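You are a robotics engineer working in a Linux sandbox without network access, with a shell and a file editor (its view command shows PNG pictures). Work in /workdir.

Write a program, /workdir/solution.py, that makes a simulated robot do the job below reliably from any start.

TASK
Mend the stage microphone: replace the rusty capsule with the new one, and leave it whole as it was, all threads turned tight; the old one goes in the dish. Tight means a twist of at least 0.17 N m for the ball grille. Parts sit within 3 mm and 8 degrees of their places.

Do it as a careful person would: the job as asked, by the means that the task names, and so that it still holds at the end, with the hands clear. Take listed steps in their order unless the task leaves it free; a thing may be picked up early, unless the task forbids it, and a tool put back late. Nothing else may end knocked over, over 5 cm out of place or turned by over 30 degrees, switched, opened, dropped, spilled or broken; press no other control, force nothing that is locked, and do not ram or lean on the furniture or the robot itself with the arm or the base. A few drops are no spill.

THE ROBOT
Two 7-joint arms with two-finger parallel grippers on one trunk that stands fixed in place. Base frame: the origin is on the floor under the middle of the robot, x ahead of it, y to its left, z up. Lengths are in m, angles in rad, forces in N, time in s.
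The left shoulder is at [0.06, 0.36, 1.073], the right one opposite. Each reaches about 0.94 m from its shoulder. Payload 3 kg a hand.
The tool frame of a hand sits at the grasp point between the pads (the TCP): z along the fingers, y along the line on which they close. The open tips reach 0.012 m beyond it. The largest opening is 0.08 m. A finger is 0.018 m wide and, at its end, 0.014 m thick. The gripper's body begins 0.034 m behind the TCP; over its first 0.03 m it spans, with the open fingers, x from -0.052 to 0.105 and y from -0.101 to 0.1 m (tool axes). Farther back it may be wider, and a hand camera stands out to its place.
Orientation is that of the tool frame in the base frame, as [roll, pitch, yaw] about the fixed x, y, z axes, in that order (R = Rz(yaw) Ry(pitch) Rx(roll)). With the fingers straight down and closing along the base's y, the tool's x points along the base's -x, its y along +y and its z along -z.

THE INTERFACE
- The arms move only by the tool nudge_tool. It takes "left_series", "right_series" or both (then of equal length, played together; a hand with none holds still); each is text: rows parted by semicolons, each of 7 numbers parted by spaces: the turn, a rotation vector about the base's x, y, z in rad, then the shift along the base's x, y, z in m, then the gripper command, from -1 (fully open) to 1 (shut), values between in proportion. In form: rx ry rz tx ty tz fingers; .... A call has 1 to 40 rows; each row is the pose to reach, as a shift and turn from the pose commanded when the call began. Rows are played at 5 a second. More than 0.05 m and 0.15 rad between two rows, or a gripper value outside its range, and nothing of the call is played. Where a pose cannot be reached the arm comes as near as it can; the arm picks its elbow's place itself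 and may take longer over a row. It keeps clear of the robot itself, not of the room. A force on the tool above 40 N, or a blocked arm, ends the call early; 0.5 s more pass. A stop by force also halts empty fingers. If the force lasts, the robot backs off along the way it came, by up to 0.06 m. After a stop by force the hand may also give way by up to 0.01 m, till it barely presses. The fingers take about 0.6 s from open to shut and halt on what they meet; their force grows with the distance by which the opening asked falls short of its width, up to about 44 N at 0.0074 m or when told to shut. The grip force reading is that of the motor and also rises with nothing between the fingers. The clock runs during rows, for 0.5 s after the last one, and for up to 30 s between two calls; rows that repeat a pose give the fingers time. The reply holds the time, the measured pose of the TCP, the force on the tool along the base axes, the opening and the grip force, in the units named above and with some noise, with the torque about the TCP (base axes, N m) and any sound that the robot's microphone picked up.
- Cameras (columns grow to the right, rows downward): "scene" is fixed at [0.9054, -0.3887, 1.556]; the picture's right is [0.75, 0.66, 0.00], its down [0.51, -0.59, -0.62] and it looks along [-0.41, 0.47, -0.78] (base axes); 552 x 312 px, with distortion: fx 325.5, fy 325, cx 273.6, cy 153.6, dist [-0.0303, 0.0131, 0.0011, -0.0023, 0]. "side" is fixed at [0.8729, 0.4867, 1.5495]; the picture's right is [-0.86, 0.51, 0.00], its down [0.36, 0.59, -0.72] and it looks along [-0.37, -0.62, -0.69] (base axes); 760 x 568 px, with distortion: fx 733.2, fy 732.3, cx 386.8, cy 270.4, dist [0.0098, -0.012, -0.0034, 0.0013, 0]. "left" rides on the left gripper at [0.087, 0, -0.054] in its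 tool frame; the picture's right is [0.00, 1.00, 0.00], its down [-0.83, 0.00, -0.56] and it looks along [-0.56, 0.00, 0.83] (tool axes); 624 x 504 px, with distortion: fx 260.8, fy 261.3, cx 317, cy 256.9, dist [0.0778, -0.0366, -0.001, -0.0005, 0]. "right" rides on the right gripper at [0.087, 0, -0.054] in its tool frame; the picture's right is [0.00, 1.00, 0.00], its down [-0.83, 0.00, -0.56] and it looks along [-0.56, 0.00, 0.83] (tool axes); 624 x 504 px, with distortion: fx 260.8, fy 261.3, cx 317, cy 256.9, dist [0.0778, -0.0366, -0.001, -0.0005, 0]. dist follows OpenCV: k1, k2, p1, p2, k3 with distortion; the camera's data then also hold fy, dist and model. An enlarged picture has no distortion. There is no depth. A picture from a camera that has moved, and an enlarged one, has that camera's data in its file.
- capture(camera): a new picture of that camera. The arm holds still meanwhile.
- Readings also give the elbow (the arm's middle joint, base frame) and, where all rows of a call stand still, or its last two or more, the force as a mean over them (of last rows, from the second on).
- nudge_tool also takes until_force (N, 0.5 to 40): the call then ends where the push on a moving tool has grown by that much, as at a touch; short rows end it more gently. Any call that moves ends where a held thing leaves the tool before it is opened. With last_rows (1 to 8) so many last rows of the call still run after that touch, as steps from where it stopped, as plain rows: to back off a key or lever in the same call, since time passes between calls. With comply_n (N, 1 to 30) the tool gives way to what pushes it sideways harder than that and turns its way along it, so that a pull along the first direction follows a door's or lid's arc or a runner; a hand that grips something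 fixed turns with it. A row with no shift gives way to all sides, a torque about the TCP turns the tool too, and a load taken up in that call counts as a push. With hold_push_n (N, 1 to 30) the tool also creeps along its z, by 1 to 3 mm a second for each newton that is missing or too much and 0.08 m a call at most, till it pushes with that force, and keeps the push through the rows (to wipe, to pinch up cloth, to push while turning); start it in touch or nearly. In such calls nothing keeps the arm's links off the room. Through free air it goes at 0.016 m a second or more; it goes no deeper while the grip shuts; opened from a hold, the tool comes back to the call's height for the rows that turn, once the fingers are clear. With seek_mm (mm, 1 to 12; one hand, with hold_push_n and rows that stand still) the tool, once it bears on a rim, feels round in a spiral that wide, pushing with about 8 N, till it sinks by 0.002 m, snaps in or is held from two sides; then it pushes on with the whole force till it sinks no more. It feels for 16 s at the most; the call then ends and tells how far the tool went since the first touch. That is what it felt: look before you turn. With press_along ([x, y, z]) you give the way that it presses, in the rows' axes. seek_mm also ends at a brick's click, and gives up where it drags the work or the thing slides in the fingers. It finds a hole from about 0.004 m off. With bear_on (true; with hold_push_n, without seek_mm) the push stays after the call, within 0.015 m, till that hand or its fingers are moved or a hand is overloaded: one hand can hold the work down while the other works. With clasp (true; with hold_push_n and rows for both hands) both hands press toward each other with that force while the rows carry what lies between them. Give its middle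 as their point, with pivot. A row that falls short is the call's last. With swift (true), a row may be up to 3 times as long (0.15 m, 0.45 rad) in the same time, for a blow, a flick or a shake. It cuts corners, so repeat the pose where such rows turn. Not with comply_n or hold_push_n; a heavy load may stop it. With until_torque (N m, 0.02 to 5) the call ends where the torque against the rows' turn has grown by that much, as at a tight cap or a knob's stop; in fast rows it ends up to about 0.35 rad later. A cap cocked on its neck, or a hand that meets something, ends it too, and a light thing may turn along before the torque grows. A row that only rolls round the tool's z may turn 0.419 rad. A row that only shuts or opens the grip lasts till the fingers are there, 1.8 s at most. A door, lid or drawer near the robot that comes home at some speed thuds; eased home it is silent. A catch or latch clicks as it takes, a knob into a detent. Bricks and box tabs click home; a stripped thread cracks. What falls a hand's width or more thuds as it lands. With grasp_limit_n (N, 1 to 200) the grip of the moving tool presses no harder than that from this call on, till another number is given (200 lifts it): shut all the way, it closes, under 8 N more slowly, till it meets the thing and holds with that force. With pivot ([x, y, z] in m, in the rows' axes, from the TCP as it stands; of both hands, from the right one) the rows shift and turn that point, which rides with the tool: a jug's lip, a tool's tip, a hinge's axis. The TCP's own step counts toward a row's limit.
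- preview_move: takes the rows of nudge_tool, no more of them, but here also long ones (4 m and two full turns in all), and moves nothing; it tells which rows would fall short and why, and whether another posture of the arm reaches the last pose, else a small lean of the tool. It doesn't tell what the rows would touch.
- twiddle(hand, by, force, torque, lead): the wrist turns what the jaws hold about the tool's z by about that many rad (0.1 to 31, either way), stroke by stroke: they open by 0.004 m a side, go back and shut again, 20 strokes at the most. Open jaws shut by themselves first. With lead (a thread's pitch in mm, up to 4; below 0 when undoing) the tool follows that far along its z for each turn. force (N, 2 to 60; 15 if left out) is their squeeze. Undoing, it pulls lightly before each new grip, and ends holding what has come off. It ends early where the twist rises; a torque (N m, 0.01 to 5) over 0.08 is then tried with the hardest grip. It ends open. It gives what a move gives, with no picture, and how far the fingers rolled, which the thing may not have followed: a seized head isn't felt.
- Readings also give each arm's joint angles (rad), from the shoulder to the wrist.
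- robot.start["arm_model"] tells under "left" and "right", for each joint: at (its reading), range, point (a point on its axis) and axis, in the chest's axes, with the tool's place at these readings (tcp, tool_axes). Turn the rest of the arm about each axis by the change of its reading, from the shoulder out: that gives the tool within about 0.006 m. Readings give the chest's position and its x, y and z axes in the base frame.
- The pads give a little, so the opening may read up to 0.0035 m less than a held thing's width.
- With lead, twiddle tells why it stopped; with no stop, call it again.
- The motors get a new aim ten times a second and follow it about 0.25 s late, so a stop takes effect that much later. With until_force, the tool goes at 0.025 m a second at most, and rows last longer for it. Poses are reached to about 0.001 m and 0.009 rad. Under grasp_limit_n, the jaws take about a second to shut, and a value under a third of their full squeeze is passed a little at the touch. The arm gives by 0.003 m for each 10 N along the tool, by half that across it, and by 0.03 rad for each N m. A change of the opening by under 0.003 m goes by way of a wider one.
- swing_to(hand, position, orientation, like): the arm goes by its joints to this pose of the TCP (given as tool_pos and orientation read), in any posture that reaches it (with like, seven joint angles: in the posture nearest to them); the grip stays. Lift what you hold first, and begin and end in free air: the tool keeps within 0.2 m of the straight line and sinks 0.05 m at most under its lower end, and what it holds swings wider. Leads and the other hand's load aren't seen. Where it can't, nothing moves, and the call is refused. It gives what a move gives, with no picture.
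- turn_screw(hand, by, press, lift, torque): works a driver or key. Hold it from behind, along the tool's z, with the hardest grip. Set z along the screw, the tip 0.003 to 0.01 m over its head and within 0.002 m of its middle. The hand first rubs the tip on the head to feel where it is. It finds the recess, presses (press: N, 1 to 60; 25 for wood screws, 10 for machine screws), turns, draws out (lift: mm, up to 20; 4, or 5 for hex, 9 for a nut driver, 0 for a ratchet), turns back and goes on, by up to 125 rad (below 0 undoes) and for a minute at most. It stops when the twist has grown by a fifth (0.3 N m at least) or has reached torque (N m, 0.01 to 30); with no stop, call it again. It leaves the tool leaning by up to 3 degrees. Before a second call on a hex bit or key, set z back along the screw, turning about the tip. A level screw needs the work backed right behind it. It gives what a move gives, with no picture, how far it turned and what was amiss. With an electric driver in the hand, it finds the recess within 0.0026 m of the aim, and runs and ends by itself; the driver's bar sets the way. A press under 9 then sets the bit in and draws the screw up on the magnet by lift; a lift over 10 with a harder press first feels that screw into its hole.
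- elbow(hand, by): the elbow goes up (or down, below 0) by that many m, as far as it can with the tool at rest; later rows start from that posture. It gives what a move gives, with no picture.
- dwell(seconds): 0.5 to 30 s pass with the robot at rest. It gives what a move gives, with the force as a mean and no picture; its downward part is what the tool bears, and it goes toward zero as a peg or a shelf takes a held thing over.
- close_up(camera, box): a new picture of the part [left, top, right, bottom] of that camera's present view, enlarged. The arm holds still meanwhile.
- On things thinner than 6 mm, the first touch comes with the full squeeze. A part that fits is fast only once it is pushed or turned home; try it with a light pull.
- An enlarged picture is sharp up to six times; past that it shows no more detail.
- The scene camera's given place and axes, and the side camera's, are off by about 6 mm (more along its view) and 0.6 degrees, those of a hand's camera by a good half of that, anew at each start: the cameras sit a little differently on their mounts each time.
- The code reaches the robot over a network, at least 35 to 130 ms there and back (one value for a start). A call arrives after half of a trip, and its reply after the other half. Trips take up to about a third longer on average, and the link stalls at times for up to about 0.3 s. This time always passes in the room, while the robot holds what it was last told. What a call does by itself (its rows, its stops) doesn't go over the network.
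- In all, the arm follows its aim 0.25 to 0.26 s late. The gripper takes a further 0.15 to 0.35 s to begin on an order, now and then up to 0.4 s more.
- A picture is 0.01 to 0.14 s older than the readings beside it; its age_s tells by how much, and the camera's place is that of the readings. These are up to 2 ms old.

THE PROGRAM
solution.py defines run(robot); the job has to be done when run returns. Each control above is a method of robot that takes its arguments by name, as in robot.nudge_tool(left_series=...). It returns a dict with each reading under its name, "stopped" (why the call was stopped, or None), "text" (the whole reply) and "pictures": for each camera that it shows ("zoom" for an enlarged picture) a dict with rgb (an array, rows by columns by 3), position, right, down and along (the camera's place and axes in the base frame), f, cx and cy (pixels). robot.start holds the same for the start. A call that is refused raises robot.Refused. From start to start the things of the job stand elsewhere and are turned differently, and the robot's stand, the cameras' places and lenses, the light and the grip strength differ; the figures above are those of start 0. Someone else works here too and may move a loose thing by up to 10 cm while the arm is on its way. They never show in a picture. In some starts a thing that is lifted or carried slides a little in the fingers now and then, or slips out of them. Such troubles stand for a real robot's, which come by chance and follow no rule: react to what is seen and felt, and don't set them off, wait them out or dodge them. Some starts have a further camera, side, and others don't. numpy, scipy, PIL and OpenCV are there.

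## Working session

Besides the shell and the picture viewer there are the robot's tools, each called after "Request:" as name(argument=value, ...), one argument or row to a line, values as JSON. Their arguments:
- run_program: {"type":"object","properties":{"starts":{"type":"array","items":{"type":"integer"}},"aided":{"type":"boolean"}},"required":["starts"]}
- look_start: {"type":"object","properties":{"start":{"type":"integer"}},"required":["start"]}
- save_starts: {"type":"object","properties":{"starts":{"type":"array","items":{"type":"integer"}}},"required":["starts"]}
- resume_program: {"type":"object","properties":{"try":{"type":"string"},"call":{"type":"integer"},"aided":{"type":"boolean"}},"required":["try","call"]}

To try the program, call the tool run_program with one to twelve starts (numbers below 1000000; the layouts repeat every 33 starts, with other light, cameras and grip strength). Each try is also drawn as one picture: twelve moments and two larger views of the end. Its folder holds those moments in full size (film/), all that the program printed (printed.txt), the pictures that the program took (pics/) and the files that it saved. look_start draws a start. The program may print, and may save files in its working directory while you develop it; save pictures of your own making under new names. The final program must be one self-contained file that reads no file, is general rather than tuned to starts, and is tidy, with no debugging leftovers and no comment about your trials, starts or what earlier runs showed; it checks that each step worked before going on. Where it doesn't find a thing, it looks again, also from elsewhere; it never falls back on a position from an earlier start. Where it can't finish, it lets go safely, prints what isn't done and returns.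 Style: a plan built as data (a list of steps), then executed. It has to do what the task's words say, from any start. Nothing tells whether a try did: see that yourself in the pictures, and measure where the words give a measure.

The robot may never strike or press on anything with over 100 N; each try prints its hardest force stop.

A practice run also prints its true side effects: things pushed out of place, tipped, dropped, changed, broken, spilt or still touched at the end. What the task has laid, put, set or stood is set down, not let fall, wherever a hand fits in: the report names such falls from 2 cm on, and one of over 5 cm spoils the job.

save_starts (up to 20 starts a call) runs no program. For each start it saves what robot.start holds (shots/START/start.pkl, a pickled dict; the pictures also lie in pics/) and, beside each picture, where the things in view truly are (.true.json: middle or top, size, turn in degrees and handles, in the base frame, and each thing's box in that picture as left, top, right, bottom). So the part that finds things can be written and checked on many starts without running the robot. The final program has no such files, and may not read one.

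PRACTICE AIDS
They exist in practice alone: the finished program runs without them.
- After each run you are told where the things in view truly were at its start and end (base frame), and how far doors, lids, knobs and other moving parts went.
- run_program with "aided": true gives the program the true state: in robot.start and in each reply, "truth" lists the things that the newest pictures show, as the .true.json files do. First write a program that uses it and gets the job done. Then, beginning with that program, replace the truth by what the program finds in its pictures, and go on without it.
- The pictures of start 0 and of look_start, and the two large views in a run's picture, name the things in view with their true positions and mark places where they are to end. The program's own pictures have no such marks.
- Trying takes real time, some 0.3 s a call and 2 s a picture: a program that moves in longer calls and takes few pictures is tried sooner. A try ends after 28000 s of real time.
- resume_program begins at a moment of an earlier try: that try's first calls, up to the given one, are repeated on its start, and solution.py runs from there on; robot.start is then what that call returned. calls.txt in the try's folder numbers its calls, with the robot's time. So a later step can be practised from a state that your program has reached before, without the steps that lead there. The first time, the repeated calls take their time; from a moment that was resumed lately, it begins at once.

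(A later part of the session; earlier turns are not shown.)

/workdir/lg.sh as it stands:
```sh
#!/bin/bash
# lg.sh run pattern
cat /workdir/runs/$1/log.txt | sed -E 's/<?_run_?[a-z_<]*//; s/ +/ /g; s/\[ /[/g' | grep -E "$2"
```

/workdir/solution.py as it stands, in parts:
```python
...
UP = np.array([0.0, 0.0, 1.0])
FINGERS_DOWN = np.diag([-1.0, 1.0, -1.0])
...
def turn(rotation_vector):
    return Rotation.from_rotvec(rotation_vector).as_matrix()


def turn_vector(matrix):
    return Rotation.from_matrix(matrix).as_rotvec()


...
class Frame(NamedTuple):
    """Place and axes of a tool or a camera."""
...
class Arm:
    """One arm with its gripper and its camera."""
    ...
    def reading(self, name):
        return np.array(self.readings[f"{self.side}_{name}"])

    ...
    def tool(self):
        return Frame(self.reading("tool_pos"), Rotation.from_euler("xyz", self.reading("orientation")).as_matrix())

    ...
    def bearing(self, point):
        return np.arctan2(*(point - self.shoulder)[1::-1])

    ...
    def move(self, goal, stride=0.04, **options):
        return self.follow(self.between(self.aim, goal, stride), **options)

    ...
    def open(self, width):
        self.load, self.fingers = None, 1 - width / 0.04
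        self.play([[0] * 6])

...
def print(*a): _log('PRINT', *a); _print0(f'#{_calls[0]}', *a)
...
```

```bash
cd /workdir && for s in 3 6 10 11 13 14; do echo == $s; ./lg.sh 017_start$s ' move<mount|PRINT|inspect<mount' | sed -E 's/ q\[[^]]*\]//; s/Mz[-0-9.]+ //; s/yaw[-0-9.]+//g; s/MEASURE inspect<mount//; s/ t[0-9.]+ l move<mount//' | cut -c1-190; done
```

```text
== 3
 #105 t204.5 l travel<inspect<mount n14 p[774.6 222.5 973. ] err[-0.01 0.51 -1. ] F[0.7 -0.2 -0.5] w0.0234 [774. 223. 964.] z0.948 tilt1  MIC [773. 223. 820.] z0.75 tilt0 
  brass socket [774.02 222.4 888.35] z888.3 tilt0.0 TRUE [773. 223. 820.] z0.75 tilt0 
 #108 n6 p[773.1 222.5 918.7] err[0.21 -0.98 -0.16] F[0. 1.1 1. ] w0.0234 [772. 222. 910.] z0.892 tilt7  MIC [773. 223. 820.] z0.75 tilt0 
 #109 n14 p[773.6 224.1 912.4] err[0.71 0.62 10.54] F[2. 0.7 1.6] w0.0234 {'until_force': 5} [772. 223. 904.] z0.885 tilt7  MIC [773. 223. 820.] z0.75 tilt0 
 #110 n4 p[772.5 223.5 922.2] err[-0.39 0.02 -0.66] F[-0.4 -0.2 -0.7] w0.0234 [771. 223. 914.] z0.896 tilt7  MIC [773. 223. 820.] z0.75 tilt0 
PRINT While trying to plug the new capsule in: the new capsule did not go on.
 #117 t218.4 l travel<inspect<mount n14 p[776. 231.5 972.7] err[-0.41 0.19 -0.8 ] F[0. 0.4 -0.2] w0.0234 [775. 231. 964.] z0.946 tilt6  MIC [773. 223. 820.] z0.75 tilt0 
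  brass socket [773.72 222.51 888.46] z888.5 tilt0.0 TRUE [773. 223. 820.] z0.75 tilt0 
 #120 n6 p[772.4 222.8 920.4] err[-0.21 -0.78 1.64] F[-0.1 -0.6 0.1] w0.0234 [772. 222. 912.] z0.894 tilt6  MIC [773. 223. 820.] z0.75 tilt0 
 #121 n14 p[773.9 223.1 912.6] err[1.29 -0.48 10.84] F[0.4 1. 0.3] w0.0234 {'until_force': 5} [773. 222. 904.] z0.886 tilt6  MIC [773. 223. 820.] z0.75 tilt0 
 #122 n4 p[773.8 221.9 923.1] err[1.19 -1.68 0.34] F[0.2 -0.5 -0.3] w0.0234 [773. 221. 914.] z0.897 tilt6  MIC [773. 223. 820.] z0.75 tilt0 
PRINT While trying to plug the new capsule in: the new capsule did not go on.
 #129 t232.2 l travel<inspect<mount n14 p[776. 230.3 974.5] err[0.2 0.02 0.88] F[-0.6 -0.1 -0.9] w0.0234 [775. 230. 966.] z0.948 tilt6  MIC [773. 223. 820.] z0.75 tilt0 
  brass socket [773.85 222.32 888.38] z888.4 tilt0.0 TRUE [773. 223. 820.] z0.75 tilt0 
 #132 n6 p[772.7 222.3 918.1] err[-0.07 -0.29 -1.11] F[0.6 -0.3 -0.5] w0.0234 [772. 222. 909.] z0.893 tilt1  MIC [773. 223. 820.] z0.75 tilt0 
 #133 n14 p[773.9 223.2 905.4] err[1.13 0.61 3.19] F[-0.2 0.2 0.1] w0.0234 {'until_force': 5} [773. 223. 897.] z0.88 tilt1  MIC [773. 223. 820.] z0.75 tilt0 
 #144 t259.1 l travel<inspect<mount n19 p[774.9 221.5 986.5] err[0.64 -0.86 0.7 ] F[0. 0.1 0.6] w0.029 [775. 222. 984.] z0.969 tilt1  MIC [773. 223. 820.] z0.75 tilt0 
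  new capsule [773.96 222.63 896.06] z879.8 tilt0.6 TRUE [773. 223. 897.] z0.88 tilt0 
 #147 n6 p[773.2 222.5 934.4] err[0.25 -0.37 -0.86] F[0.1 0.4 -0.1] w0.029 [773. 223. 932.] z0.917 tilt1  MIC [773. 223. 820.] z0.75 tilt0 
 #148 n20 p[773.4 222.9 906.6] err[0.45 0.04 0.45] F[-1.2 0.3 0.9] w0.029 {'until_force': 5} [773. 224. 904.] z0.889 tilt1  MIC [773. 223. 820.] z0.75 tilt0 
 #149 n4 p[773.4 222.9 906.6] err[0.45 0.03 3.34] F[-0.6 -0.5 0. ] w0.029 {'until_force': 5} [773. 224. 904.] z0.889 tilt1  MIC [773. 223. 820.] z0.75 tilt0 
 #160 t288.4 l travel<inspect<mount n13 p[775.5 222.4 987.8] err[0.78 -1.11 -0.74] F[-0.1 0.4 -0.3] w0.0516 [775. 223. 991.] z0.964 tilt1  MIC [773. 223. 820.] z0.75 tilt0 
  foam liner [773.67 223.57 903.64] z889.1 tilt0.5 TRUE [773. 224. 904.] z0.889 tilt0 
 #163 n5 p[772.4 222.7 946. ] err[-0.79 -0.68 -0.6 ] F[0.3 -1. -0.7] w0.0516 [771. 223. 949.] z0.922 tilt1  MIC [773. 223. 820.] z0.75 tilt0 
 #164 n20 p[772.9 223.9 917. ] err[-0.22 0.58 0.13] F[0.7 0. -0.8] w0.0516 {'until_force': 5} [772. 224. 920.] z0.893 tilt1  MIC [773. 223. 820.] z0.75 tilt0 
 #165 n13 p[773.7 222.5 907.3] err[0.51 -0.88 6.7 ] F[-0.1 -1.2 0. ] w0.0515 {'until_force': 5} [773. 223. 910.] z0.883 tilt0  MIC [773. 223. 820.] z0.75 tilt0 
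PRINT The ball grille was tightened with 0.30 N m.
PRINT The microphone is mended, and the rusty capsule is in the dish.
== 6
 #109 t218.1 l travel<inspect<mount n14 p[784.1 72.5 968.7] err[-0.47 -0.78 -0.07] F[0.3 -0.2 -0.9] w0.0231 [785. 74. 960.] z0.943 tilt0  MIC [799. 98. 820.] z0.75 tilt0 
  brass socket [798.73 98.03 887.77] z887.8 tilt0.0 TRUE [799. 98. 820.] z0.75 tilt0 
 #112 n6 p[800. 96.9 919.7] err[0.61 -0.25 0.24] F[-0.4 0.1 0.2] w0.0231 [800. 98. 911.] z0.894 tilt1  MIC [799. 98. 820.] z0.75 tilt0 
 #113 n14 p[799.2 97.4 905.5] err[-0.19 0.25 3.04] F[-0.1 -0.4 0.2] w0.0231 {'until_force': 5} [800. 98. 897.] z0.88 tilt1  MIC [799. 98. 820.] z0.75 tilt0 
 #125 t248.4 l travel<inspect<mount n20 p[797.4 99.4 995.5] err[-0.92 0.74 0.5 ] F[-0.1 0.4 -0.1] w0.0296 [797. 99. 994.] z0.979 tilt0  MIC [799. 98. 820.] z0.75 tilt0 
 #126 t249.6 l travel<inspect<mount n3 p[798.5 99.1 986.9] err[0.18 0.44 1.1 ] F[0.3 0.3 -1. ] w0.0296 [798. 99. 985.] z0.97 tilt0  MIC [799. 98. 820.] z0.75 tilt0 
  new capsule [798.22 98.4 896.13] z879.8 tilt1.4 TRUE [799. 98. 897.] z0.88 tilt0 
 #129 n6 p[797.6 98.4 935.1] err[-1.77 0.23 1.13] F[-0.5 0. 0.5] w0.0296 [798. 98. 933.] z0.919 tilt1  MIC [799. 98. 820.] z0.75 tilt0 
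 #130 n20 p[798.9 97.1 905.2] err[-0.43 -1.08 0.29] F[-0.8 -0.3 1. ] w0.0296 {'until_force': 5} [799. 97. 904.] z0.889 tilt1  MIC [799. 98. 820.] z0.75 tilt0 
 #131 n4 p[799.3 97.3 905.2] err[-0.07 -0.87 3.23] F[-1. -0.5 6.7] w0.0296 {'until_force': 5} [799. 97. 904.] z0.889 tilt0  MIC [799. 98. 820.] z0.75 tilt0 
 #143 t281.5 l travel<inspect<mount n13 p[798.6 101.4 988.7] err[0.99 3.11 0.16] F[-0.5 -0.5 0. ] w0.0505 [801. 100. 991.] z0.964 tilt1  MIC [799. 98. 820.] z0.75 tilt0 
  foam liner [798.62 97.87 903.52] z889.0 tilt0.1 TRUE [799. 97. 904.] z0.889 tilt0 
 #146 n5 p[796.3 98.6 946.3] err[-0.67 -0.19 -0.12] F[-0.3 0.7 0.5] w0.0505 [798. 97. 949.] z0.922 tilt1  MIC [799. 98. 820.] z0.75 tilt0 
 #147 n20 p[798. 98.6 916.5] err[1.09 -0.17 -0.24] F[-1.1 0.1 -0.6] w0.0505 {'until_force': 5} [800. 97. 919.] z0.892 tilt1  MIC [799. 98. 820.] z0.75 tilt0 
 #148 n13 p[797.3 97.7 913.4] err[0.33 -1.09 12.98] F[-0.3 -0.2 -0.4] w0.0505 {'until_force': 5} [799. 97. 916.] z0.889 tilt1  MIC [799. 98. 820.] z0.75 tilt0 
 #149 n9 p[796.6 98.8 949.9] err[-0.37 0.01 -0.52] F[-0.2 -0.2 -1.7] w0.0505 [799. 97. 953.] z0.925 tilt1  MIC [799. 98. 820.] z0.75 tilt0 
PRINT While trying to put the grille back: the ball grille did not go on.
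 #154 t301.0 l travel<inspect<mount n16 p[797.5 100.4 987.3] err[-1.61 0.71 -1.23] F[0.2 0.3 -1.2] w0.0505 [799. 102. 990.] z0.963 tilt1  MIC [799. 98. 820.] z0.75 tilt0 
  foam liner [797.82 98.16 903.37] z888.8 tilt0.1 TRUE [798. 98. 904.] z0.889 tilt0 
 #157 n5 p[795. 95.2 947. ] err[-1.5 -1.1 0.8] F[-0.6 0.5 -0.7] w0.0505 [797. 97. 949.] z0.922 tilt0  MIC [799. 98. 820.] z0.75 tilt0 
 #158 n20 p[796.2 96.4 916.5] err[-0.17 0.2 -0.09] F[-1.4 0.3 -0.1] w0.0505 {'until_force': 5} [798. 98. 919.] z0.892 tilt0  MIC [799. 98. 820.] z0.75 tilt0 
 #159 n13 p[797.3 96.4 907.6] err[0.8 0.1 7.4] F[0. 0.3 0.1] w0.0504 {'until_force': 5} [799. 98. 910.] z0.883 tilt0  MIC [799. 98. 820.] z0.75 tilt0 
PRINT The ball grille was tightened with 0.31 N m.
PRINT The microphone is mended, and the rusty capsule is in the dish.
== 10
 #104 t202.0 l travel<inspect<mount n13 p[666. 73.4 974. ] err[1.4 -0.17 0.01] F[-0.4 -0.5 0.5] w0.0234 [665. 74. 965.] z0.949 tilt1  MIC [663. 74. 820.] z0.75 tilt0 
  brass socket [662.88 74.56 888.4 ] z888.4 tilt0.0 TRUE [663. 74. 820.] z0.75 tilt0 
PRINT While trying to plug the new capsule in: the new capsule can't be made out between the fingers.
 #113 t210.5 l travel<inspect<mount n14 p[662.3 73.8 973.3] err[-1.64 0.3 -0.69] F[0.1 -0.4 0.2] w0.0234 [662. 74. 965.] z0.948 tilt1  MIC [663. 74. 820.] z0.75 tilt0 
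  brass socket [662.81 74.88 888.46] z888.5 tilt0.0 TRUE [663. 74. 820.] z0.75 tilt0 
 #116 n6 p[663.7 75.1 919.3] err[0.28 1.01 0.28] F[0.6 0.4 -0.4] w0.0234 [663. 75. 911.] z0.894 tilt1  MIC [663. 74. 820.] z0.75 tilt0 
 #117 n14 p[664.4 73.9 905.2] err[0.98 -0.19 3.18] F[-0.4 0.7 -0.6] w0.0234 {'until_force': 5} [664. 74. 897.] z0.88 tilt1  MIC [663. 74. 820.] z0.75 tilt0 
 #128 t236.5 l travel<inspect<mount n15 p[665.2 73.3 985.9] err[1.59 -1.01 0.1 ] F[-0.8 -0.2 -1.1] w0.0286 [665. 73. 984.] z0.969 tilt1  MIC [663. 74. 820.] z0.75 tilt0 
  new capsule [663.13 74.54 896.28] z880.0 tilt1.2 TRUE [663. 74. 897.] z0.88 tilt0 
 #131 n6 p[663.3 73.6 933.4] err[-0.04 -0.18 -0.39] F[-0.3 -0.6 0.2] w0.0286 [664. 73. 932.] z0.917 tilt0  MIC [663. 74. 820.] z0.75 tilt0 
 #132 n20 p[663.2 73.7 928.4] err[-0.13 -0.07 23.71] F[0.4 0.5 -0.1] w0.0286 {'until_force': 5} [663. 73. 927.] z0.912 tilt0  MIC [663. 74. 820.] z0.75 tilt0 
 #133 n4 p[663.8 73.1 937.9] err[0.46 -0.68 0.11] F[-1. -0.5 -0.1] w0.0286 [664. 73. 936.] z0.921 tilt0  MIC [663. 74. 820.] z0.75 tilt0 
PRINT While trying to put the liner back: the foam liner did not go on.
 #139 t250.1 l travel<inspect<mount n14 p[661.5 73.7 986.3] err[-1.87 -1.09 0.5 ] F[-0.1 0. 0. ] w0.0286 [662. 73. 985.] z0.97 tilt0  MIC [663. 74. 820.] z0.75 tilt0 
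  new capsule [663.19 74.2 896.15] z879.8 tilt1.1 TRUE [663. 74. 897.] z0.88 tilt0 
 #142 n6 p[662.9 72.9 933.6] err[-0.26 -0.8 -0.01] F[0.3 0.1 0.8] w0.0286 [663. 73. 932.] z0.917 tilt0  MIC [663. 74. 820.] z0.75 tilt0 
 #143 n20 p[664.1 74.3 905.4] err[0.95 0.62 0.88] F[0. 0.4 2.6] w0.0286 {'until_force': 5} [664. 74. 904.] z0.889 tilt0  MIC [663. 74. 820.] z0.75 tilt0 
 #144 n4 p[664.1 74.3 905.4] err[0.94 0.6 3.79] F[0.1 -0.9 0.3] w0.0286 {'until_force': 5} [664. 74. 904.] z0.889 tilt0  MIC [663. 74. 820.] z0.75 tilt0 
 #155 t279.6 l travel<inspect<mount n14 p[663.8 73.9 987.2] err[-1.35 0.51 -1.33] F[0.3 0.4 -0.3] w0.0505 [664. 74. 989.] z0.962 tilt1  MIC [663. 74. 820.] z0.75 tilt0 
  foam liner [663.9 74.67 903.11] z888.6 tilt0.6 TRUE [664. 74. 904.] z0.889 tilt0 
 #158 n5 p[664.2 73.8 947.1] err[-0. 0.34 0.23] F[0. -1.1 -0.8] w0.0505 [664. 74. 949.] z0.922 tilt1  MIC [663. 74. 820.] z0.75 tilt0 
 #159 n20 p[664.9 72.5 917.9] err[0.7 -0.99 0.69] F[-0.5 0.8 0.3] w0.0505 {'until_force': 5} [665. 73. 920.] z0.893 tilt1  MIC [663. 74. 820.] z0.75 tilt0 
 #160 n13 p[664.3 73.3 908.7] err[0.1 -0.16 7.83] F[-0.3 -0.1 0.2] w0.0507 {'until_force': 5} [664. 73. 911.] z0.883 tilt3  MIC [663. 74. 820.] z0.75 tilt0 
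PRINT The ball grille was tightened with 0.43 N m.
PRINT The microphone is mended, and the rusty capsule is in the dish.
== 11
 #106 t206.9 l travel<inspect<mount n14 p[805.2 237.1 973.6] err[-0.19 -0.17 -0.4 ] F[-0.4 -0.9 -0.7] w0.0233 [804. 237. 965.] z0.948 tilt1  MIC [803. 237. 820.] z0.75 tilt0 
  brass socket [804.26 237.27 888.42] z888.4 tilt0.0 TRUE [803. 237. 820.] z0.75 tilt0 
 #109 n6 p[804.2 236.8 916.7] err[-0.05 -0.44 -0.71] F[-0.4 -0.6 0.3] w0.0233 [803. 236. 908.] z0.891 tilt5  MIC [803. 237. 820.] z0.75 tilt0 
 #110 n14 p[804.6 237.9 905.2] err[0.35 0.66 4.79] F[-0.8 0.9 0.7] w0.0233 {'until_force': 5} [804. 237. 897.] z0.879 tilt5  MIC [803. 237. 820.] z0.75 tilt0 
 #121 t234.3 l travel<inspect<mount n20 p[802.8 256.4 996. ] err[-0.16 0.44 1. ] F[0.2 -0.2 0.4] w0.0286 [803. 258. 994.] z0.979 tilt0  MIC [803. 237. 820.] z0.75 tilt0 
 #122 t236.4 l travel<inspect<mount n5 p[803.3 236.4 986.1] err[-0.54 0.19 0.31] F[0.1 -0.3 -0.1] w0.0286 [804. 238. 984.] z0.97 tilt0  MIC [803. 237. 820.] z0.75 tilt0 
  new capsule [803.28 237. 896.08] z879.8 tilt0.7 TRUE [802. 237. 897.] z0.88 tilt0 
 #125 n6 p[800.9 235.2 935.5] err[-1.17 -0.41 0.46] F[0.3 0.2 0.6] w0.0286 [802. 237. 933.] z0.919 tilt1  MIC [803. 237. 820.] z0.75 tilt0 
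 #126 n20 p[802.5 235.2 905.7] err[0.45 -0.4 -0.26] F[-0.3 -1.3 -0.3] w0.0286 {'until_force': 5} [803. 237. 904.] z0.889 tilt1  MIC [803. 237. 820.] z0.75 tilt0 
 #127 n4 p[802.6 235.4 905.6] err[0.53 -0.21 2.56] F[0. 0.8 0.3] w0.0286 {'until_force': 5} [804. 237. 904.] z0.889 tilt1  MIC [803. 237. 820.] z0.75 tilt0 
 #139 t269.5 l travel<inspect<mount n18 p[805.5 236. 988.8] err[0.66 -0.48 0.26] F[0.3 -0.1 -0.8] w0.0495 [805. 237. 991.] z0.964 tilt1  MIC [803. 237. 820.] z0.75 tilt0 
  foam liner [804.65 237.35 903.04] z888.5 tilt0.3 TRUE [803. 237. 904.] z0.889 tilt0 
 #142 n5 p[805. 236.9 947.1] err[0.98 0.98 0.04] F[0.1 0.1 0.5] w0.0495 [805. 238. 949.] z0.922 tilt1  MIC [803. 237. 820.] z0.75 tilt0 
 #143 n20 p[804.2 236.1 916.6] err[0.09 0.09 -0.78] F[0.5 0.3 -1.3] w0.0495 {'until_force': 5} [804. 237. 919.] z0.892 tilt1  MIC [803. 237. 820.] z0.75 tilt0 
 #144 n13 p[803.1 235.7 908.1] err[-0.92 -0.22 7.04] F[-2. 0.7 0.5] w0.0495 {'until_force': 5} [803. 237. 910.] z0.883 tilt0  MIC [803. 237. 820.] z0.75 tilt0 
PRINT The ball grille was tightened with 0.32 N m.
PRINT The microphone is mended, and the rusty capsule is in the dish.
== 13
 #108 t214.5 l travel<inspect<mount n20 p[786. 132.9 993.9] err[-0.27 -0.55 -1.1 ] F[-0.4 -0.6 -0.6] w0.0228 [786. 130. 986.] z0.965 tilt20  MIC [748. 211. 820.] z0.75 tilt0 
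 #109 t218.3 l travel<inspect<mount n16 p[755.4 215. 968.5] err[0.32 -1.14 -0.42] F[0.4 0.2 -0.5] w0.0228 [756. 215. 960.] z0.943 tilt0  MIC [748. 211. 820.] z0.75 tilt0 
  brass socket [747.85 211.52 888.24] z888.2 tilt0.0 TRUE [748. 211. 820.] z0.75 tilt0 
 #112 n6 p[744.6 211.1 920.6] err[-0.56 0.71 0.1 ] F[0.2 -0.3 0. ] w0.0228 [745. 211. 912.] z0.894 tilt4  MIC [748. 211. 820.] z0.75 tilt0 
 #113 n14 p[746. 210.2 905.8] err[0.84 -0.19 2.3 ] F[-0.9 0. 3.3] w0.0228 {'until_force': 5} [747. 210. 897.] z0.879 tilt4  MIC [748. 211. 820.] z0.75 tilt0 
 #124 t245.8 l travel<inspect<mount n14 p[748.3 210. 986.6] err[-0.28 -1.1 0.8 ] F[-1. -0.8 -1.4] w0.0294 [748. 210. 984.] z0.969 tilt0  MIC [748. 211. 820.] z0.75 tilt0 
  new capsule [747.93 211.26 896.76] z880.5 tilt0.6 TRUE [748. 210. 897.] z0.88 tilt0 
 #127 n6 p[748.1 210.3 933.8] err[0.04 -0.11 -0.7 ] F[-0.4 0. 0.4] w0.0294 [748. 211. 931.] z0.916 tilt0  MIC [748. 211. 820.] z0.75 tilt0 
 #128 n20 p[748.1 210.8 906.2] err[0.04 0.39 0.8 ] F[-0.5 0.4 2. ] w0.0294 {'until_force': 5} [748. 211. 904.] z0.889 tilt0  MIC [748. 211. 820.] z0.75 tilt0 
 #129 n4 p[748.1 210.8 906.2] err[0.04 0.39 3.7 ] F[-1.4 0. 6.4] w0.0294 {'until_force': 5} [748. 211. 904.] z0.889 tilt0  MIC [748. 211. 820.] z0.75 tilt0 
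 #140 t276.0 l travel<inspect<mount n13 p[748.6 211.2 989.4] err[-0.14 -0.28 0.85] F[-0.1 0.2 0.2] w0.0509 [750. 211. 992.] z0.965 tilt0  MIC [748. 211. 820.] z0.75 tilt0 
  foam liner [747.84 212.23 903.61] z889.1 tilt0.1 TRUE [748. 211. 904.] z0.889 tilt0 
 #143 n5 p[745.8 211.3 946.2] err[-0.66 -0.19 -0.23] F[-0.4 -0.5 0.2] w0.0509 [747. 211. 949.] z0.922 tilt1  MIC [748. 211. 820.] z0.75 tilt0 
 #144 n20 p[746.6 211.4 916.2] err[0.2 -0.08 -0.53] F[-0.7 -0.1 0. ] w0.0509 {'until_force': 5} [748. 211. 919.] z0.892 tilt1  MIC [748. 211. 820.] z0.75 tilt0 
 #145 n13 p[746.7 211.3 907.3] err[0.24 -0.19 6.87] F[-1.1 -0.7 0.6] w0.0509 {'until_force': 5} [748. 211. 910.] z0.883 tilt0  MIC [748. 211. 820.] z0.75 tilt0 
PRINT The ball grille was tightened with 0.36 N m.
PRINT The microphone is mended, and the rusty capsule is in the dish.
== 14
 #105 t200.4 l travel<inspect<mount n13 p[724.5 138.7 964.5] err[1.44 -0.38 2.19] F[-0.2 -0.9 -0.3] w0.0232 [724. 139. 956.] z0.939 tilt0  MIC [764. 128. 820.] z0.75 tilt0 
  brass socket [764.96 128.31 888.04] z888.0 tilt0.0 TRUE [764. 128. 820.] z0.75 tilt0 
 #108 n7 p[764.5 128.2 917. ] err[-0.81 0.9 -0.96] F[-0.1 -0.2 -0.3] w0.0232 [764. 128. 908.] z0.892 tilt0  MIC [764. 128. 820.] z0.75 tilt0 
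 #109 n14 p[764.7 127.2 905.2] err[-0.61 -0.1 4.24] F[-2.9 1. 1.5] w0.0232 {'until_force': 5} [764. 127. 897.] z0.88 tilt0  MIC [764. 128. 820.] z0.75 tilt0 
 #120 t225.9 l travel<inspect<mount n13 p[764.4 128.2 987.2] err[-0.84 0.69 1.4 ] F[0.6 -0.3 1. ] w0.0295 [766. 128. 986.] z0.971 tilt1  MIC [764. 128. 820.] z0.75 tilt0 
  new capsule [764.01 128. 895.99] z879.7 tilt0.6 TRUE [764. 127. 897.] z0.88 tilt0 
 #123 n6 p[761.5 128.6 934.4] err[-0.64 0.06 0.57] F[0.2 0.3 -0.6] w0.0295 [763. 128. 933.] z0.918 tilt1  MIC [764. 128. 820.] z0.75 tilt0 
 #124 n20 p[762.6 129. 905.3] err[0.48 0.46 0.55] F[0.5 -0.5 -0.1] w0.0295 {'until_force': 5} [764. 128. 904.] z0.889 tilt1  MIC [764. 128. 820.] z0.75 tilt0 
 #125 n4 p[763.1 128.7 905.3] err[0.96 0.16 3.47] F[-1. -0.9 0.9] w0.0295 {'until_force': 5} [764. 128. 904.] z0.889 tilt1  MIC [764. 128. 820.] z0.75 tilt0 
 #136 t253.9 l travel<inspect<mount n13 p[764.5 128.9 986.9] err[-0.63 0.41 -1.65] F[1.1 -0.5 -0.7] w0.0521 [764. 129. 991.] z0.964 tilt0  MIC [764. 128. 820.] z0.75 tilt0 
  foam liner [764.04 128.44 903.38] z888.8 tilt0.3 TRUE [764. 128. 904.] z0.889 tilt0 
 #139 n5 p[764.3 128. 945.2] err[0.39 -0.48 0.16] F[0.3 0.3 0.2] w0.0521 [764. 128. 949.] z0.922 tilt0  MIC [764. 128. 820.] z0.75 tilt0 
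 #140 n20 p[763.8 127.9 915.7] err[-0.14 -0.54 0.33] F[-0.6 0.1 0.4] w0.0521 {'until_force': 5} [764. 128. 920.] z0.893 tilt1  MIC [764. 128. 820.] z0.75 tilt0 
 #141 n13 p[763.8 127.4 906.1] err[-0.11 -1.08 7.06] F[-1.3 -2.2 -0.2] w0.0516 {'until_force': 5} [764. 128. 910.] z0.883 tilt0  MIC [764. 127. 820.] z0.75 tilt0 
PRINT The ball grille was tightened with 0.44 N m.
PRINT The microphone is mended, and the rusty capsule is in the dish.
```

```bash
cd /workdir && cat src/[a-d]_*.py > solution.py && cat >> solution.py <<'E'
def run(robot):
    np.set_printoptions(precision=2, suppress=True, linewidth=200)
    out=open('log.txt','w')
    arm=Arm(robot,'left')
    for P in ([0.60,0.40,1.0],[0.80,0.10,0.99]):
        P=np.array(P); axes=turn(arm.bearing(P)*UP)@FINGERS_DOWN
        for gain in (0,0,0.6,0.6):
            arm.move(Frame(P+0.03*UP,axes)); 
            bias=np.zeros(3)
            print('gain',gain,file=out)
            for k in range(14):
                g=P-0.0015*k*UP
                arm.move(Frame(g+bias,axes),0.015)
                e=arm.tool.origin-g
                print(k,'t',arm.readings['t'],'e',e*1e3,'bias',bias*1e3,'rot',turn_vector(arm.tool.axes@axes.T)*1e3,'q',np.round(arm.reading('joint angles')*1e3).astype(int),file=out)
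                bias[:2]-=gain*e[:2]
    out.close()
E
```

```text
(no output)
```

Request:
run_program(
  starts=[0],
  aided=true,
)

```text
start 0: the program ran to its end; ended at 144 s after 120 calls; force stops 0; side effects: none; picture: runs/018_start0/film.png
truly, at the start (base frame, m): stage microphone handle middle [0.649, 0.092, 0.82], turned -50.0 degrees; new capsule middle [0.778, 0.054, 0.766], turned -133.0 degrees; ball grille middle [0.649, 0.092, 0.907], turned -50.0 degrees; scrap top [0.702, -0.112, 0.754], turned -97.0 degrees; marker middle [0.808, 0.298, 0.757], turned -86.0 degrees; drive middle [0.868, 0.39, 0.808], turned -90.0 degrees; charger switch middle [0.857, 0.236, 0.78], turned to -12.0 degrees (shut -12.0, open 12.0); drive middle [0.91, 0.39, 0.808], turned -90.0 degrees
truly, at the end (base frame, m): stage microphone handle middle [0.649, 0.092, 0.82], turned -50.0 degrees; new capsule middle [0.778, 0.054, 0.766], turned -133.0 degrees; ball grille middle [0.649, 0.092, 0.907], turned -50.0 degrees; scrap top [0.702, -0.112, 0.754], turned -97.0 degrees; battery middle [0.85, 0.1, 0.757], turned -104.0 degrees; battery middle [0.86, 0.133, 0.757], turned -82.0 degrees; charger switch middle [0.857, 0.236, 0.78], turned to -12.0 degrees (shut -12.0, open 12.0); tin lid middle [0.85, -0.04, 0.778], turned -90.0 degrees; battery middle [0.901, 0.051, 0.757], turned -66.0 degrees; battery charger middle [0.893, 0.21, 0.765], turned -90.0 degrees; pick tin middle [0.85, -0.04, 0.765], turned -90.0 degrees; battery middle [0.954, 0.092, 0.757], turned -28.0 degrees; marker middle [0.808, 0.298, 0.757], turned -86.0 degrees; mug middle [1.0, 0.0, 0.797], turned 110.0 degrees; guitar pick middle [0.819, -0.119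, 0.751], turned -90.0 degrees; dish middle [0.702, -0.112, 0.761], turned -97.0 degrees
truly, parts that move: charger switch turns from -12 (shut) to 12 (open) degrees: -12 at the start, -12 to -12 on the way, -12 at the end; copy button slides from 0 (shut) to 2 (open) mm: -0 at the start, -0 to -0 on the way, -0 at the end; dock switch turns from -12 (shut) to 12 (open) degrees: -12 at the start, -12 to -12 on the way, -12 at the end
```

```bash
cd /workdir && sed -E 's/ +/ /g' runs/018_start0/log.txt | cut -c1-150
```

```text
gain 0
0 t 3.3 e [-0.5 0.8 0.4] bias [0. 0. 0.] rot [-0.26 -2.02 1.02] q [ -61 61 -14 2185 0 892 -2]
1 t 4.5 e [-0.5 0.8 -0.2] bias [0. 0. 0.] rot [-0.26 -2.02 1.02] q [ -61 65 -14 2189 0 887 -2]
2 t 5.6 e [-0.1 -0.3 0.1] bias [0. 0. 0.] rot [-0.26 -2.02 1.02] q [ -59 66 -14 2190 0 883 0]
3 t 6.8 e [-0.3 -0.1 0.2] bias [0. 0. 0.] rot [-0.26 -2.02 1.02] q [ -59 68 -14 2190 0 880 0]
4 t 7.9 e [-0.2 -0.2 0.3] bias [0. 0. 0.] rot [-0.26 -2.02 1.02] q [ -59 70 -14 2192 0 876 0]
5 t 9.1 e [ 0.7 -0.7 -0.2] bias [0. 0. 0.] rot [-0.26 -2.02 1.02] q [ -59 75 -12 2192 0 873 2]
6 t 10.2 e [ 0.5 -0.7 0.2] bias [0. 0. 0.] rot [-0.26 -2.02 1.02] q [ -59 77 -14 2192 0 871 2]
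7 t 11.4 e [ 0.5 -0.9 -0.2] bias [0. 0. 0.] rot [-0.26 -2.02 1.02] q [ -59 79 -14 2196 0 866 2]
8 t 12.5 e [ 0.2 -0.6 -0.2] bias [0. 0. 0.] rot [-0.26 -2.02 1.02] q [ -59 80 -14 2197 0 860 2]
9 t 13.7 e [ 0.3 -0.7 0.1] bias [0. 0. 0.] rot [-0.26 -2.02 1.02] q [ -59 82 -14 2199 2 859 2]
10 t 14.8 e [ 0.4 -0.8 -0.4] bias [0. 0. 0.] rot [-0.26 -2.02 1.02] q [ -59 86 -14 2201 2 853 2]
11 t 16.0 e [ 0.3 -0.9 0.3] bias [0. 0. 0.] rot [-0.26 -2.02 1.02] q [ -59 87 -14 2201 2 852 2]
12 t 17.1 e [ 0.1 -0.8 -0.6] bias [0. 0. 0.] rot [-0.26 -2.02 1.02] q [ -59 91 -14 2203 2 846 2]
13 t 18.3 e [ 0.2 -0.7 0.1] bias [0. 0. 0.] rot [-0.26 -2.02 1.02] q [ -59 91 -14 2204 2 845 2]
gain 0
0 t 21.2 e [-0.2 0.2 0.2] bias [0. 0. 0.] rot [-0.26 -2.02 1.02] q [ -59 61 -14 2187 0 892 0]
1 t 22.3 e [-0.3 0.2 -0.3] bias [0. 0. 0.] rot [-0.26 -2.02 1.02] q [ -59 65 -14 2189 0 887 0]
2 t 23.5 e [-0.2 0.2 -0.9] bias [0. 0. 0.] rot [-0.26 -2.02 1.02] q [ -59 68 -14 2190 0 881 0]
3 t 24.6 e [-1. -0.6 -0.4] bias [0. 0. 0.] rot [-0.26 -2.02 1.02] q [ -59 66 -14 2194 0 878 2]
4 t 25.8 e [-0.2 0.2 -0.8] bias [0. 0. 0.] rot [-0.26 -2.02 1.02] q [ -59 72 -14 2194 0 874 0]
5 t 26.9 e [-0.3 0.1 -1.3] bias [0. 0. 0.] rot [-0.26 -2.02 1.02] q [ -59 75 -14 2196 2 869 0]
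6 t 28.1 e [ 0.5 -0.8 -1.2] bias [0. 0. 0.] rot [-0.26 -2.02 1.02] q [ -59 79 -14 2194 0 867 2]
7 t 29.2 e [ 0.4 -0.7 -1.1] bias [0. 0. 0.] rot [-0.26 -2.02 1.02] q [ -59 80 -14 2196 2 864 2]
8 t 30.4 e [ 0. 0.2 -0.8] bias [0. 0. 0.] rot [-0.26 -2.02 1.02] q [ -59 80 -14 2199 2 860 0]
9 t 31.5 e [-0.7 -0.6 -0.5] bias [0. 0. 0.] rot [-0.26 -2.02 1.02] q [ -59 80 -14 2203 2 857 0]
10 t 32.6 e [-0.3 -0.4 -0.7] bias [0. 0. 0.] rot [-0.26 -2.02 1.02] q [ -59 84 -14 2203 2 853 0]
11 t 33.8 e [-0.1 -0.4 -0.6] bias [0. 0. 0.] rot [-0.26 -2.02 1.02] q [ -59 87 -14 2203 2 850 0]
12 t 35.0 e [-0.1 -0.2 -0.1] bias [0. 0. 0.] rot [-0.26 -2.02 1.02] q [ -59 89 -14 2204 2 846 0]
13 t 36.1 e [-0.3 -0.4 -0.5] bias [0. 0. 0.] rot [-0.26 -2.02 1.02] q [ -59 93 -14 2206 2 841 0]
gain 0.6
0 t 38.8 e [-1. 0.4 -0.5] bias [0. 0. 0.] rot [0.44 2.04 1.02] q [ -59 61 -16 2187 2 894 -2]
1 t 39.9 e [-0.7 -0.3 -0.2] bias [ 0.6 -0.24 0. ] rot [0.44 2.04 1.02] q [ -58 65 -16 2187 0 892 0]
2 t 41.1 e [0.7 0.4 0.1] bias [ 1.02 -0.06 0. ] rot [0.44 2.04 1.02] q [ -59 70 -16 2183 2 890 -2]
3 t 42.2 e [ 0.7 0.5 -0.7] bias [ 0.6 -0.3 0. ] rot [0.44 2.04 1.02] q [ -59 73 -16 2185 2 883 -2]
4 t 43.4 e [ 0. -0.1 -0.2] bias [ 0.18 -0.6 0. ] rot [0.44 2.04 1.02] q [ -59 73 -16 2189 2 881 0]
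5 t 44.5 e [ 0.2 -0.3 0.1] bias [ 0.18 -0.54 0. ] rot [0.44 2.04 1.02] q [ -59 75 -16 2190 2 878 0]
6 t 45.7 e [ 0.1 -0.1 -0.5] bias [ 0.06 -0.36 0. ] rot [0.44 2.04 1.02] q [ -59 79 -16 2192 2 873 0]
7 t 46.9 e [ 0.1 -0.3 -0.2] bias [-0. -0.3 0. ] rot [0.44 2.04 1.02] q [ -59 80 -16 2194 2 869 0]
8 t 48.0 e [ 0.1 -0.3 -1. ] bias [-0.06 -0.12 0. ] rot [0.44 2.04 1.02] q [ -59 82 -16 2196 2 866 0]
9 t 49.1 e [ 0.8 0.5 -0.3] bias [-0.12 0.06 0. ] rot [0.44 2.04 1.02] q [ -59 86 -16 2194 2 864 -2]
10 t 50.3 e [ 0.1 -0.2 -0.9] bias [-0.6 -0.24 0. ] rot [0.44 2.04 1.02] q [ -59 87 -16 2199 2 857 0]
11 t 51.4 e [ 0.1 -0.2 -0.4] bias [-0.66 -0.12 0. ] rot [0.44 2.04 1.02] q [ -59 89 -16 2199 2 855 0]
12 t 52.6 e [0. 0.1 0.1] bias [-0.72 0. 0. ] rot [0.44 2.04 1.02] q [ -59 91 -16 2201 2 852 0]
13 t 53.7 e [ 0.1 -0.1 -0.4] bias [-0.72 -0.06 0. ] rot [0.44 2.04 1.02] q [ -59 94 -16 2203 2 846 0]
gain 0.6
0 t 56.4 e [ 0.4 0.8 -1. ] bias [0. 0. 0.] rot [0.44 2.04 1.02] q [ -59 68 -17 2182 2 894 -2]
1 t 57.6 e [-0.3 0. -0.6] bias [-0.24 -0.48 0. ] rot [0.44 2.04 1.02] q [ -58 66 -16 2185 2 890 0]
2 t 58.7 e [-0.3 0. -0.4] bias [-0.06 -0.48 0. ] rot [0.44 2.04 1.02] q [ -58 68 -16 2187 2 887 0]
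3 t 59.9 e [ 1.1 0. -0.9] bias [ 0.12 -0.48 0. ] rot [0.44 2.04 1.02] q [ -58 75 -16 2183 2 883 0]
4 t 61.0 e [-0.3 0.1 -0.6] bias [-0.54 -0.48 0. ] rot [0.44 2.04 1.02] q [ -58 73 -16 2190 2 880 0]
5 t 62.2 e [-0.1 0.2 -0.3] bias [-0.36 -0.54 0. ] rot [0.44 2.04 1.02] q [ -58 75 -16 2190 2 876 0]
6 t 63.3 e [0. 0.3 0. ] bias [-0.3 -0.66 0. ] rot [0.44 2.04 1.02] q [ -58 77 -16 2192 2 874 0]
7 t 64.5 e [-0.4 -1.3 -0.4] bias [-0.3 -0.84 0. ] rot [0.44 2.04 1.02] q [ -58 79 -16 2196 2 869 2]
8 t 65.6 e [ 0.2 0.2 -0.1] bias [-0.06 -0.06 0. ] rot [0.44 2.04 1.02] q [ -58 82 -16 2194 2 866 -2]
9 t 66.8 e [-0.5 -0.4 0.4] bias [-0.18 -0.18 0. ] rot [0.44 2.04 1.02] q [ -58 82 -16 2197 2 864 0]
10 t 67.9 e [ 0.4 0.5 -0.2] bias [0.12 0.06 0. ] rot [0.44 2.04 1.02] q [ -58 87 -16 2197 2 859 -2]
11 t 69.1 e [-0.1 0.2 -0.1] bias [-0.12 -0.24 0. ] rot [0.44 2.04 1.02] q [ -58 87 -16 2199 2 855 -2]
12 t 70.2 e [-0.4 0.1 -0.5] bias [-0.06 -0.36 0. ] rot [0.44 2.04 1.02] q [ -58 91 -16 2203 2 850 -2]
13 t 71.4 e [-0.2 0.1 -0.2] bias [ 0.18 -0.42 0. ] rot [0.44 2.04 1.02] q [ -58 93 -16 2203 2 848 -2]
gain 0
0 t 75.9 e [0.4 0. 0.3] bias [0. 0. 0.] rot [-1.5 0.53 1.53] q [ 271 946 138 826 -112 1377 37]
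1 t 77.1 e [0.4 0.1 0.7] bias [0. 0. 0.] rot [-1.5 0.53 -0.47] q [ 271 946 138 827 -112 1374 37]
2 t 78.2 e [-0.3 0.4 0.5] bias [0. 0. 0.] rot [-1.5 0.53 -0.47] q [ 271 941 140 845 -112 1365 37]
3 t 79.4 e [-0.1 0.3 -0.1] bias [0. 0. 0.] rot [-1.5 0.53 1.53] q [ 269 941 138 850 -112 1358 37]
4 t 80.5 e [-0.2 0.6 0.7] bias [0. 0. 0.] rot [-1.5 0.53 1.53] q [ 269 941 138 852 -112 1356 38]
5 t 81.7 e [ 0. 0.5 -0.7] bias [0. 0. 0.] rot [-1.5 0.53 1.53] q [ 269 941 138 857 -112 1351 38]
6 t 82.8 e [ 0.5 -0.2 -1.2] bias [0. 0. 0.] rot [-1.5 0.53 1.53] q [ 271 948 138 848 -113 1351 38]
7 t 84.0 e [ 0.6 -0.4 -1.8] bias [0. 0. 0.] rot [-1.5 0.53 1.53] q [ 271 948 138 853 -113 1346 38]
8 t 85.1 e [ 0.6 -0.4 -1.3] bias [0. 0. 0.] rot [-1.5 0.53 1.53] q [ 271 949 138 855 -113 1344 38]
9 t 86.3 e [-0.1 -1.2 -0.5] bias [0. 0. 0.] rot [-1.5 0.53 -0.47] q [ 271 944 138 866 -113 1339 40]
10 t 87.4 e [ 0.5 -0.2 -1.1] bias [0. 0. 0.] rot [-1.5 0.53 1.53] q [ 269 949 138 862 -113 1337 38]
11 t 88.6 e [ 0.4 -0.4 -0.7] bias [0. 0. 0.] rot [-1.5 0.53 -0.47] q [ 269 949 138 866 -113 1333 38]
12 t 89.7 e [ 0.6 -0.6 -0.7] bias [0. 0. 0.] rot [-1.5 0.53 1.53] q [ 269 949 138 867 -113 1330 38]
13 t 90.9 e [ 0.4 -0.3 -0.3] bias [0. 0. 0.] rot [-1.5 0.53 -0.47] q [ 269 949 138 871 -113 1328 38]
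gain 0
0 t 93.6 e [-0.4 -0.1 -0.6] bias [0. 0. 0.] rot [-1.5 0.53 1.53] q [ 272 941 136 838 -110 1370 37]
1 t 94.7 e [ 0.8 -0.1 0.2] bias [0. 0. 0.] rot [-1.5 0.53 1.53] q [ 272 948 136 826 -110 1374 37]
2 t 95.9 e [ 0.6 -0.2 0.2] bias [0. 0. 0.] rot [-1.5 0.53 1.53] q [ 272 948 136 831 -110 1368 37]
3 t 97.0 e [ 0.5 -0.2 0. ] bias [0. 0. 0.] rot [-1.5 0.53 1.53] q [ 272 948 136 834 -110 1365 37]
4 t 98.2 e [ 0.4 -0.2 0. ] bias [0. 0. 0.] rot [-1.5 0.53 1.53] q [ 272 948 136 840 -110 1361 37]
5 t 99.3 e [ 0.4 -0.3 -0.4] bias [0. 0. 0.] rot [-1.5 0.53 1.53] q [ 272 948 136 845 -110 1356 37]
6 t 100.5 e [ 0.3 -0.2 -0.2] bias [0. 0. 0.] rot [-1.5 0.53 1.53] q [ 272 948 136 846 -110 1353 37]
7 t 101.6 e [ 0.5 -0.2 -0.1] bias [0. 0. 0.] rot [-1.5 0.53 -0.47] q [ 271 948 136 850 -110 1349 37]
8 t 102.8 e [ 0.4 -0.2 -0.6] bias [0. 0. 0.] rot [-1.5 0.53 1.53] q [ 271 948 136 855 -110 1344 37]
9 t 104.0 e [ 0.5 -0.2 -0.2] bias [0. 0. 0.] rot [-1.5 0.53 -0.47] q [ 271 948 136 857 -110 1342 37]
10 t 105.1 e [ 0.5 -0.3 -0.2] bias [0. 0. 0.] rot [-1.5 0.53 -0.47] q [ 271 948 134 860 -110 1339 38]
11 t 106.2 e [ 0.1 -0.2 -0.1] bias [0. 0. 0.] rot [-1.5 0.53 1.53] q [ 271 948 134 864 -110 1335 38]
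12 t 107.4 e [ 0.4 -0.1 0. ] bias [0. 0. 0.] rot [-1.5 0.53 -0.47] q [ 271 949 134 867 -110 1332 38]
13 t 108.5 e [ 0.5 -0.3 -0.2] bias [0. 0. 0.] rot [-1.5 0.53 -0.47] q [ 271 949 134 871 -110 1328 38]
gain 0.6
0 t 111.2 e [ 0.5 -0.2 0.5] bias [0. 0. 0.] rot [-1.5 0.53 1.53] q [ 274 948 133 822 -108 1377 35]
1 t 112.4 e [-0.3 0.4 0.1] bias [-0.3 0.12 0. ] rot [-1.5 0.53 1.53] q [ 272 941 134 841 -108 1367 35]
2 t 113.5 e [-0.2 0.4 -0.4] bias [-0.12 -0.12 0. ] rot [-1.5 0.53 1.53] q [ 272 941 133 846 -108 1361 37]
3 t 114.7 e [ 0.4 -0.1 0. ] bias [ 0. -0.36 0. ] rot [-1.5 0.53 1.53] q [ 272 944 133 841 -108 1363 37]
4 t 115.8 e [ 0. -0.1 0. ] bias [-0.24 -0.3 0. ] rot [-1.5 0.53 -0.47] q [ 272 944 133 845 -108 1358 37]
5 t 117.0 e [ 0.2 -0.1 -0.1] bias [-0.24 -0.24 0. ] rot [-1.5 0.53 -0.47] q [ 272 944 133 848 -108 1354 37]
6 t 118.1 e [ 0.2 0.1 -0.2] bias [-0.36 -0.18 0. ] rot [-1.5 0.53 -0.47] q [ 272 944 133 852 -108 1351 37]
7 t 119.3 e [-0.4 -0.5 0. ] bias [-0.48 -0.24 0. ] rot [-1.5 0.53 -0.47] q [ 272 941 133 862 -108 1344 38]
8 t 120.4 e [-0.2 0.4 -0.6] bias [-0.24 0.06 0. ] rot [-0.84 2.42 -0.47] q [ 271 941 133 869 -108 1339 37]
9 t 121.6 e [ 0.3 -0.5 0.3] bias [-0.12 -0.18 0. ] rot [-1.5 0.53 1.53] q [ 272 946 133 860 -108 1340 37]
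10 t 122.7 e [ 0.4 0.6 -0.3] bias [-0.3 0.12 0. ] rot [-1.5 0.53 -0.47] q [ 271 946 133 866 -108 1335 37]
11 t 123.9 e [0.3 0.5 0. ] bias [-0.54 -0.24 0. ] rot [-1.5 0.53 -0.47] q [ 271 946 133 869 -108 1333 37]
12 t 125.0 e [-0.3 -0.3 -0.5] bias [-0.72 -0.54 0. ] rot [-1.5 0.53 -0.47] q [ 271 942 133 880 -108 1325 38]
13 t 126.2 e [-0.3 -0.2 0.1] bias [-0.54 -0.36 0. ] rot [-1.5 0.53 1.53] q [ 271 942 133 881 -108 1323 38]
gain 0.6
0 t 128.9 e [-0.3 0.7 0.1] bias [0. 0. 0.] rot [-1.5 0.53 -0.47] q [ 274 941 131 838 -106 1370 35]
1 t 130.0 e [-0.3 -0.6 -0.7] bias [ 0.18 -0.42 0. ] rot [-1.5 0.53 -0.47] q [ 276 942 131 838 -106 1367 37]
2 t 131.2 e [ 0.6 0. -0.2] bias [ 0.36 -0.06 0. ] rot [-1.5 0.53 1.53] q [ 274 946 131 833 -106 1368 35]
3 t 132.3 e [ 0.4 -0.1 -0.6] bias [ 0. -0.06 0. ] rot [-1.5 0.53 1.53] q [ 274 946 131 840 -106 1363 35]
4 t 133.5 e [0.5 0.1 0. ] bias [-0.24 0. 0. ] rot [-1.5 0.53 -0.47] q [ 274 946 131 841 -106 1360 35]
5 t 134.6 e [ 0.5 0.2 -0.3] bias [-0.54 -0.06 0. ] rot [-1.5 0.53 1.53] q [ 274 946 131 845 -106 1356 35]
6 t 135.8 e [ 0.2 -0.1 -0.5] bias [-0.84 -0.18 0. ] rot [-1.5 0.53 1.53] q [ 274 944 131 853 -106 1349 37]
7 t 136.9 e [ 0.2 -0.2 -1. ] bias [-0.96 -0.12 0. ] rot [-1.5 0.53 1.53] q [ 274 944 131 859 -106 1346 37]
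8 t 138.1 e [-0.7 -1. -0.3] bias [-1.08 0. 0. ] rot [-1.5 0.53 -0.47] q [ 274 941 131 867 -106 1340 38]
9 t 139.2 e [-0.2 0.3 -0.3] bias [-0.66 0.6 0. ] rot [-1.5 0.53 -0.47] q [ 272 942 131 869 -106 1337 37]
10 t 140.4 e [ 0. 0.3 -0.1] bias [-0.54 0.42 0. ] rot [-1.5 0.53 1.53] q [ 272 942 131 871 -106 1333 37]
11 t 141.5 e [ 0.3 0. -0.9] bias [-0.54 0.24 0. ] rot [-1.5 0.53 1.53] q [ 272 946 131 869 -106 1332 37]
12 t 142.7 e [ 0.3 0. -0.4] bias [-0.72 0.24 0. ] rot [-1.5 0.53 -0.47] q [ 272 948 131 871 -106 1328 37]
13 t 143.8 e [0.4 0. 0. ] bias [-0.9 0.24 0. ] rot [-1.5 0.53 1.53] q [ 272 948 131 874 -106 1326 37]
```

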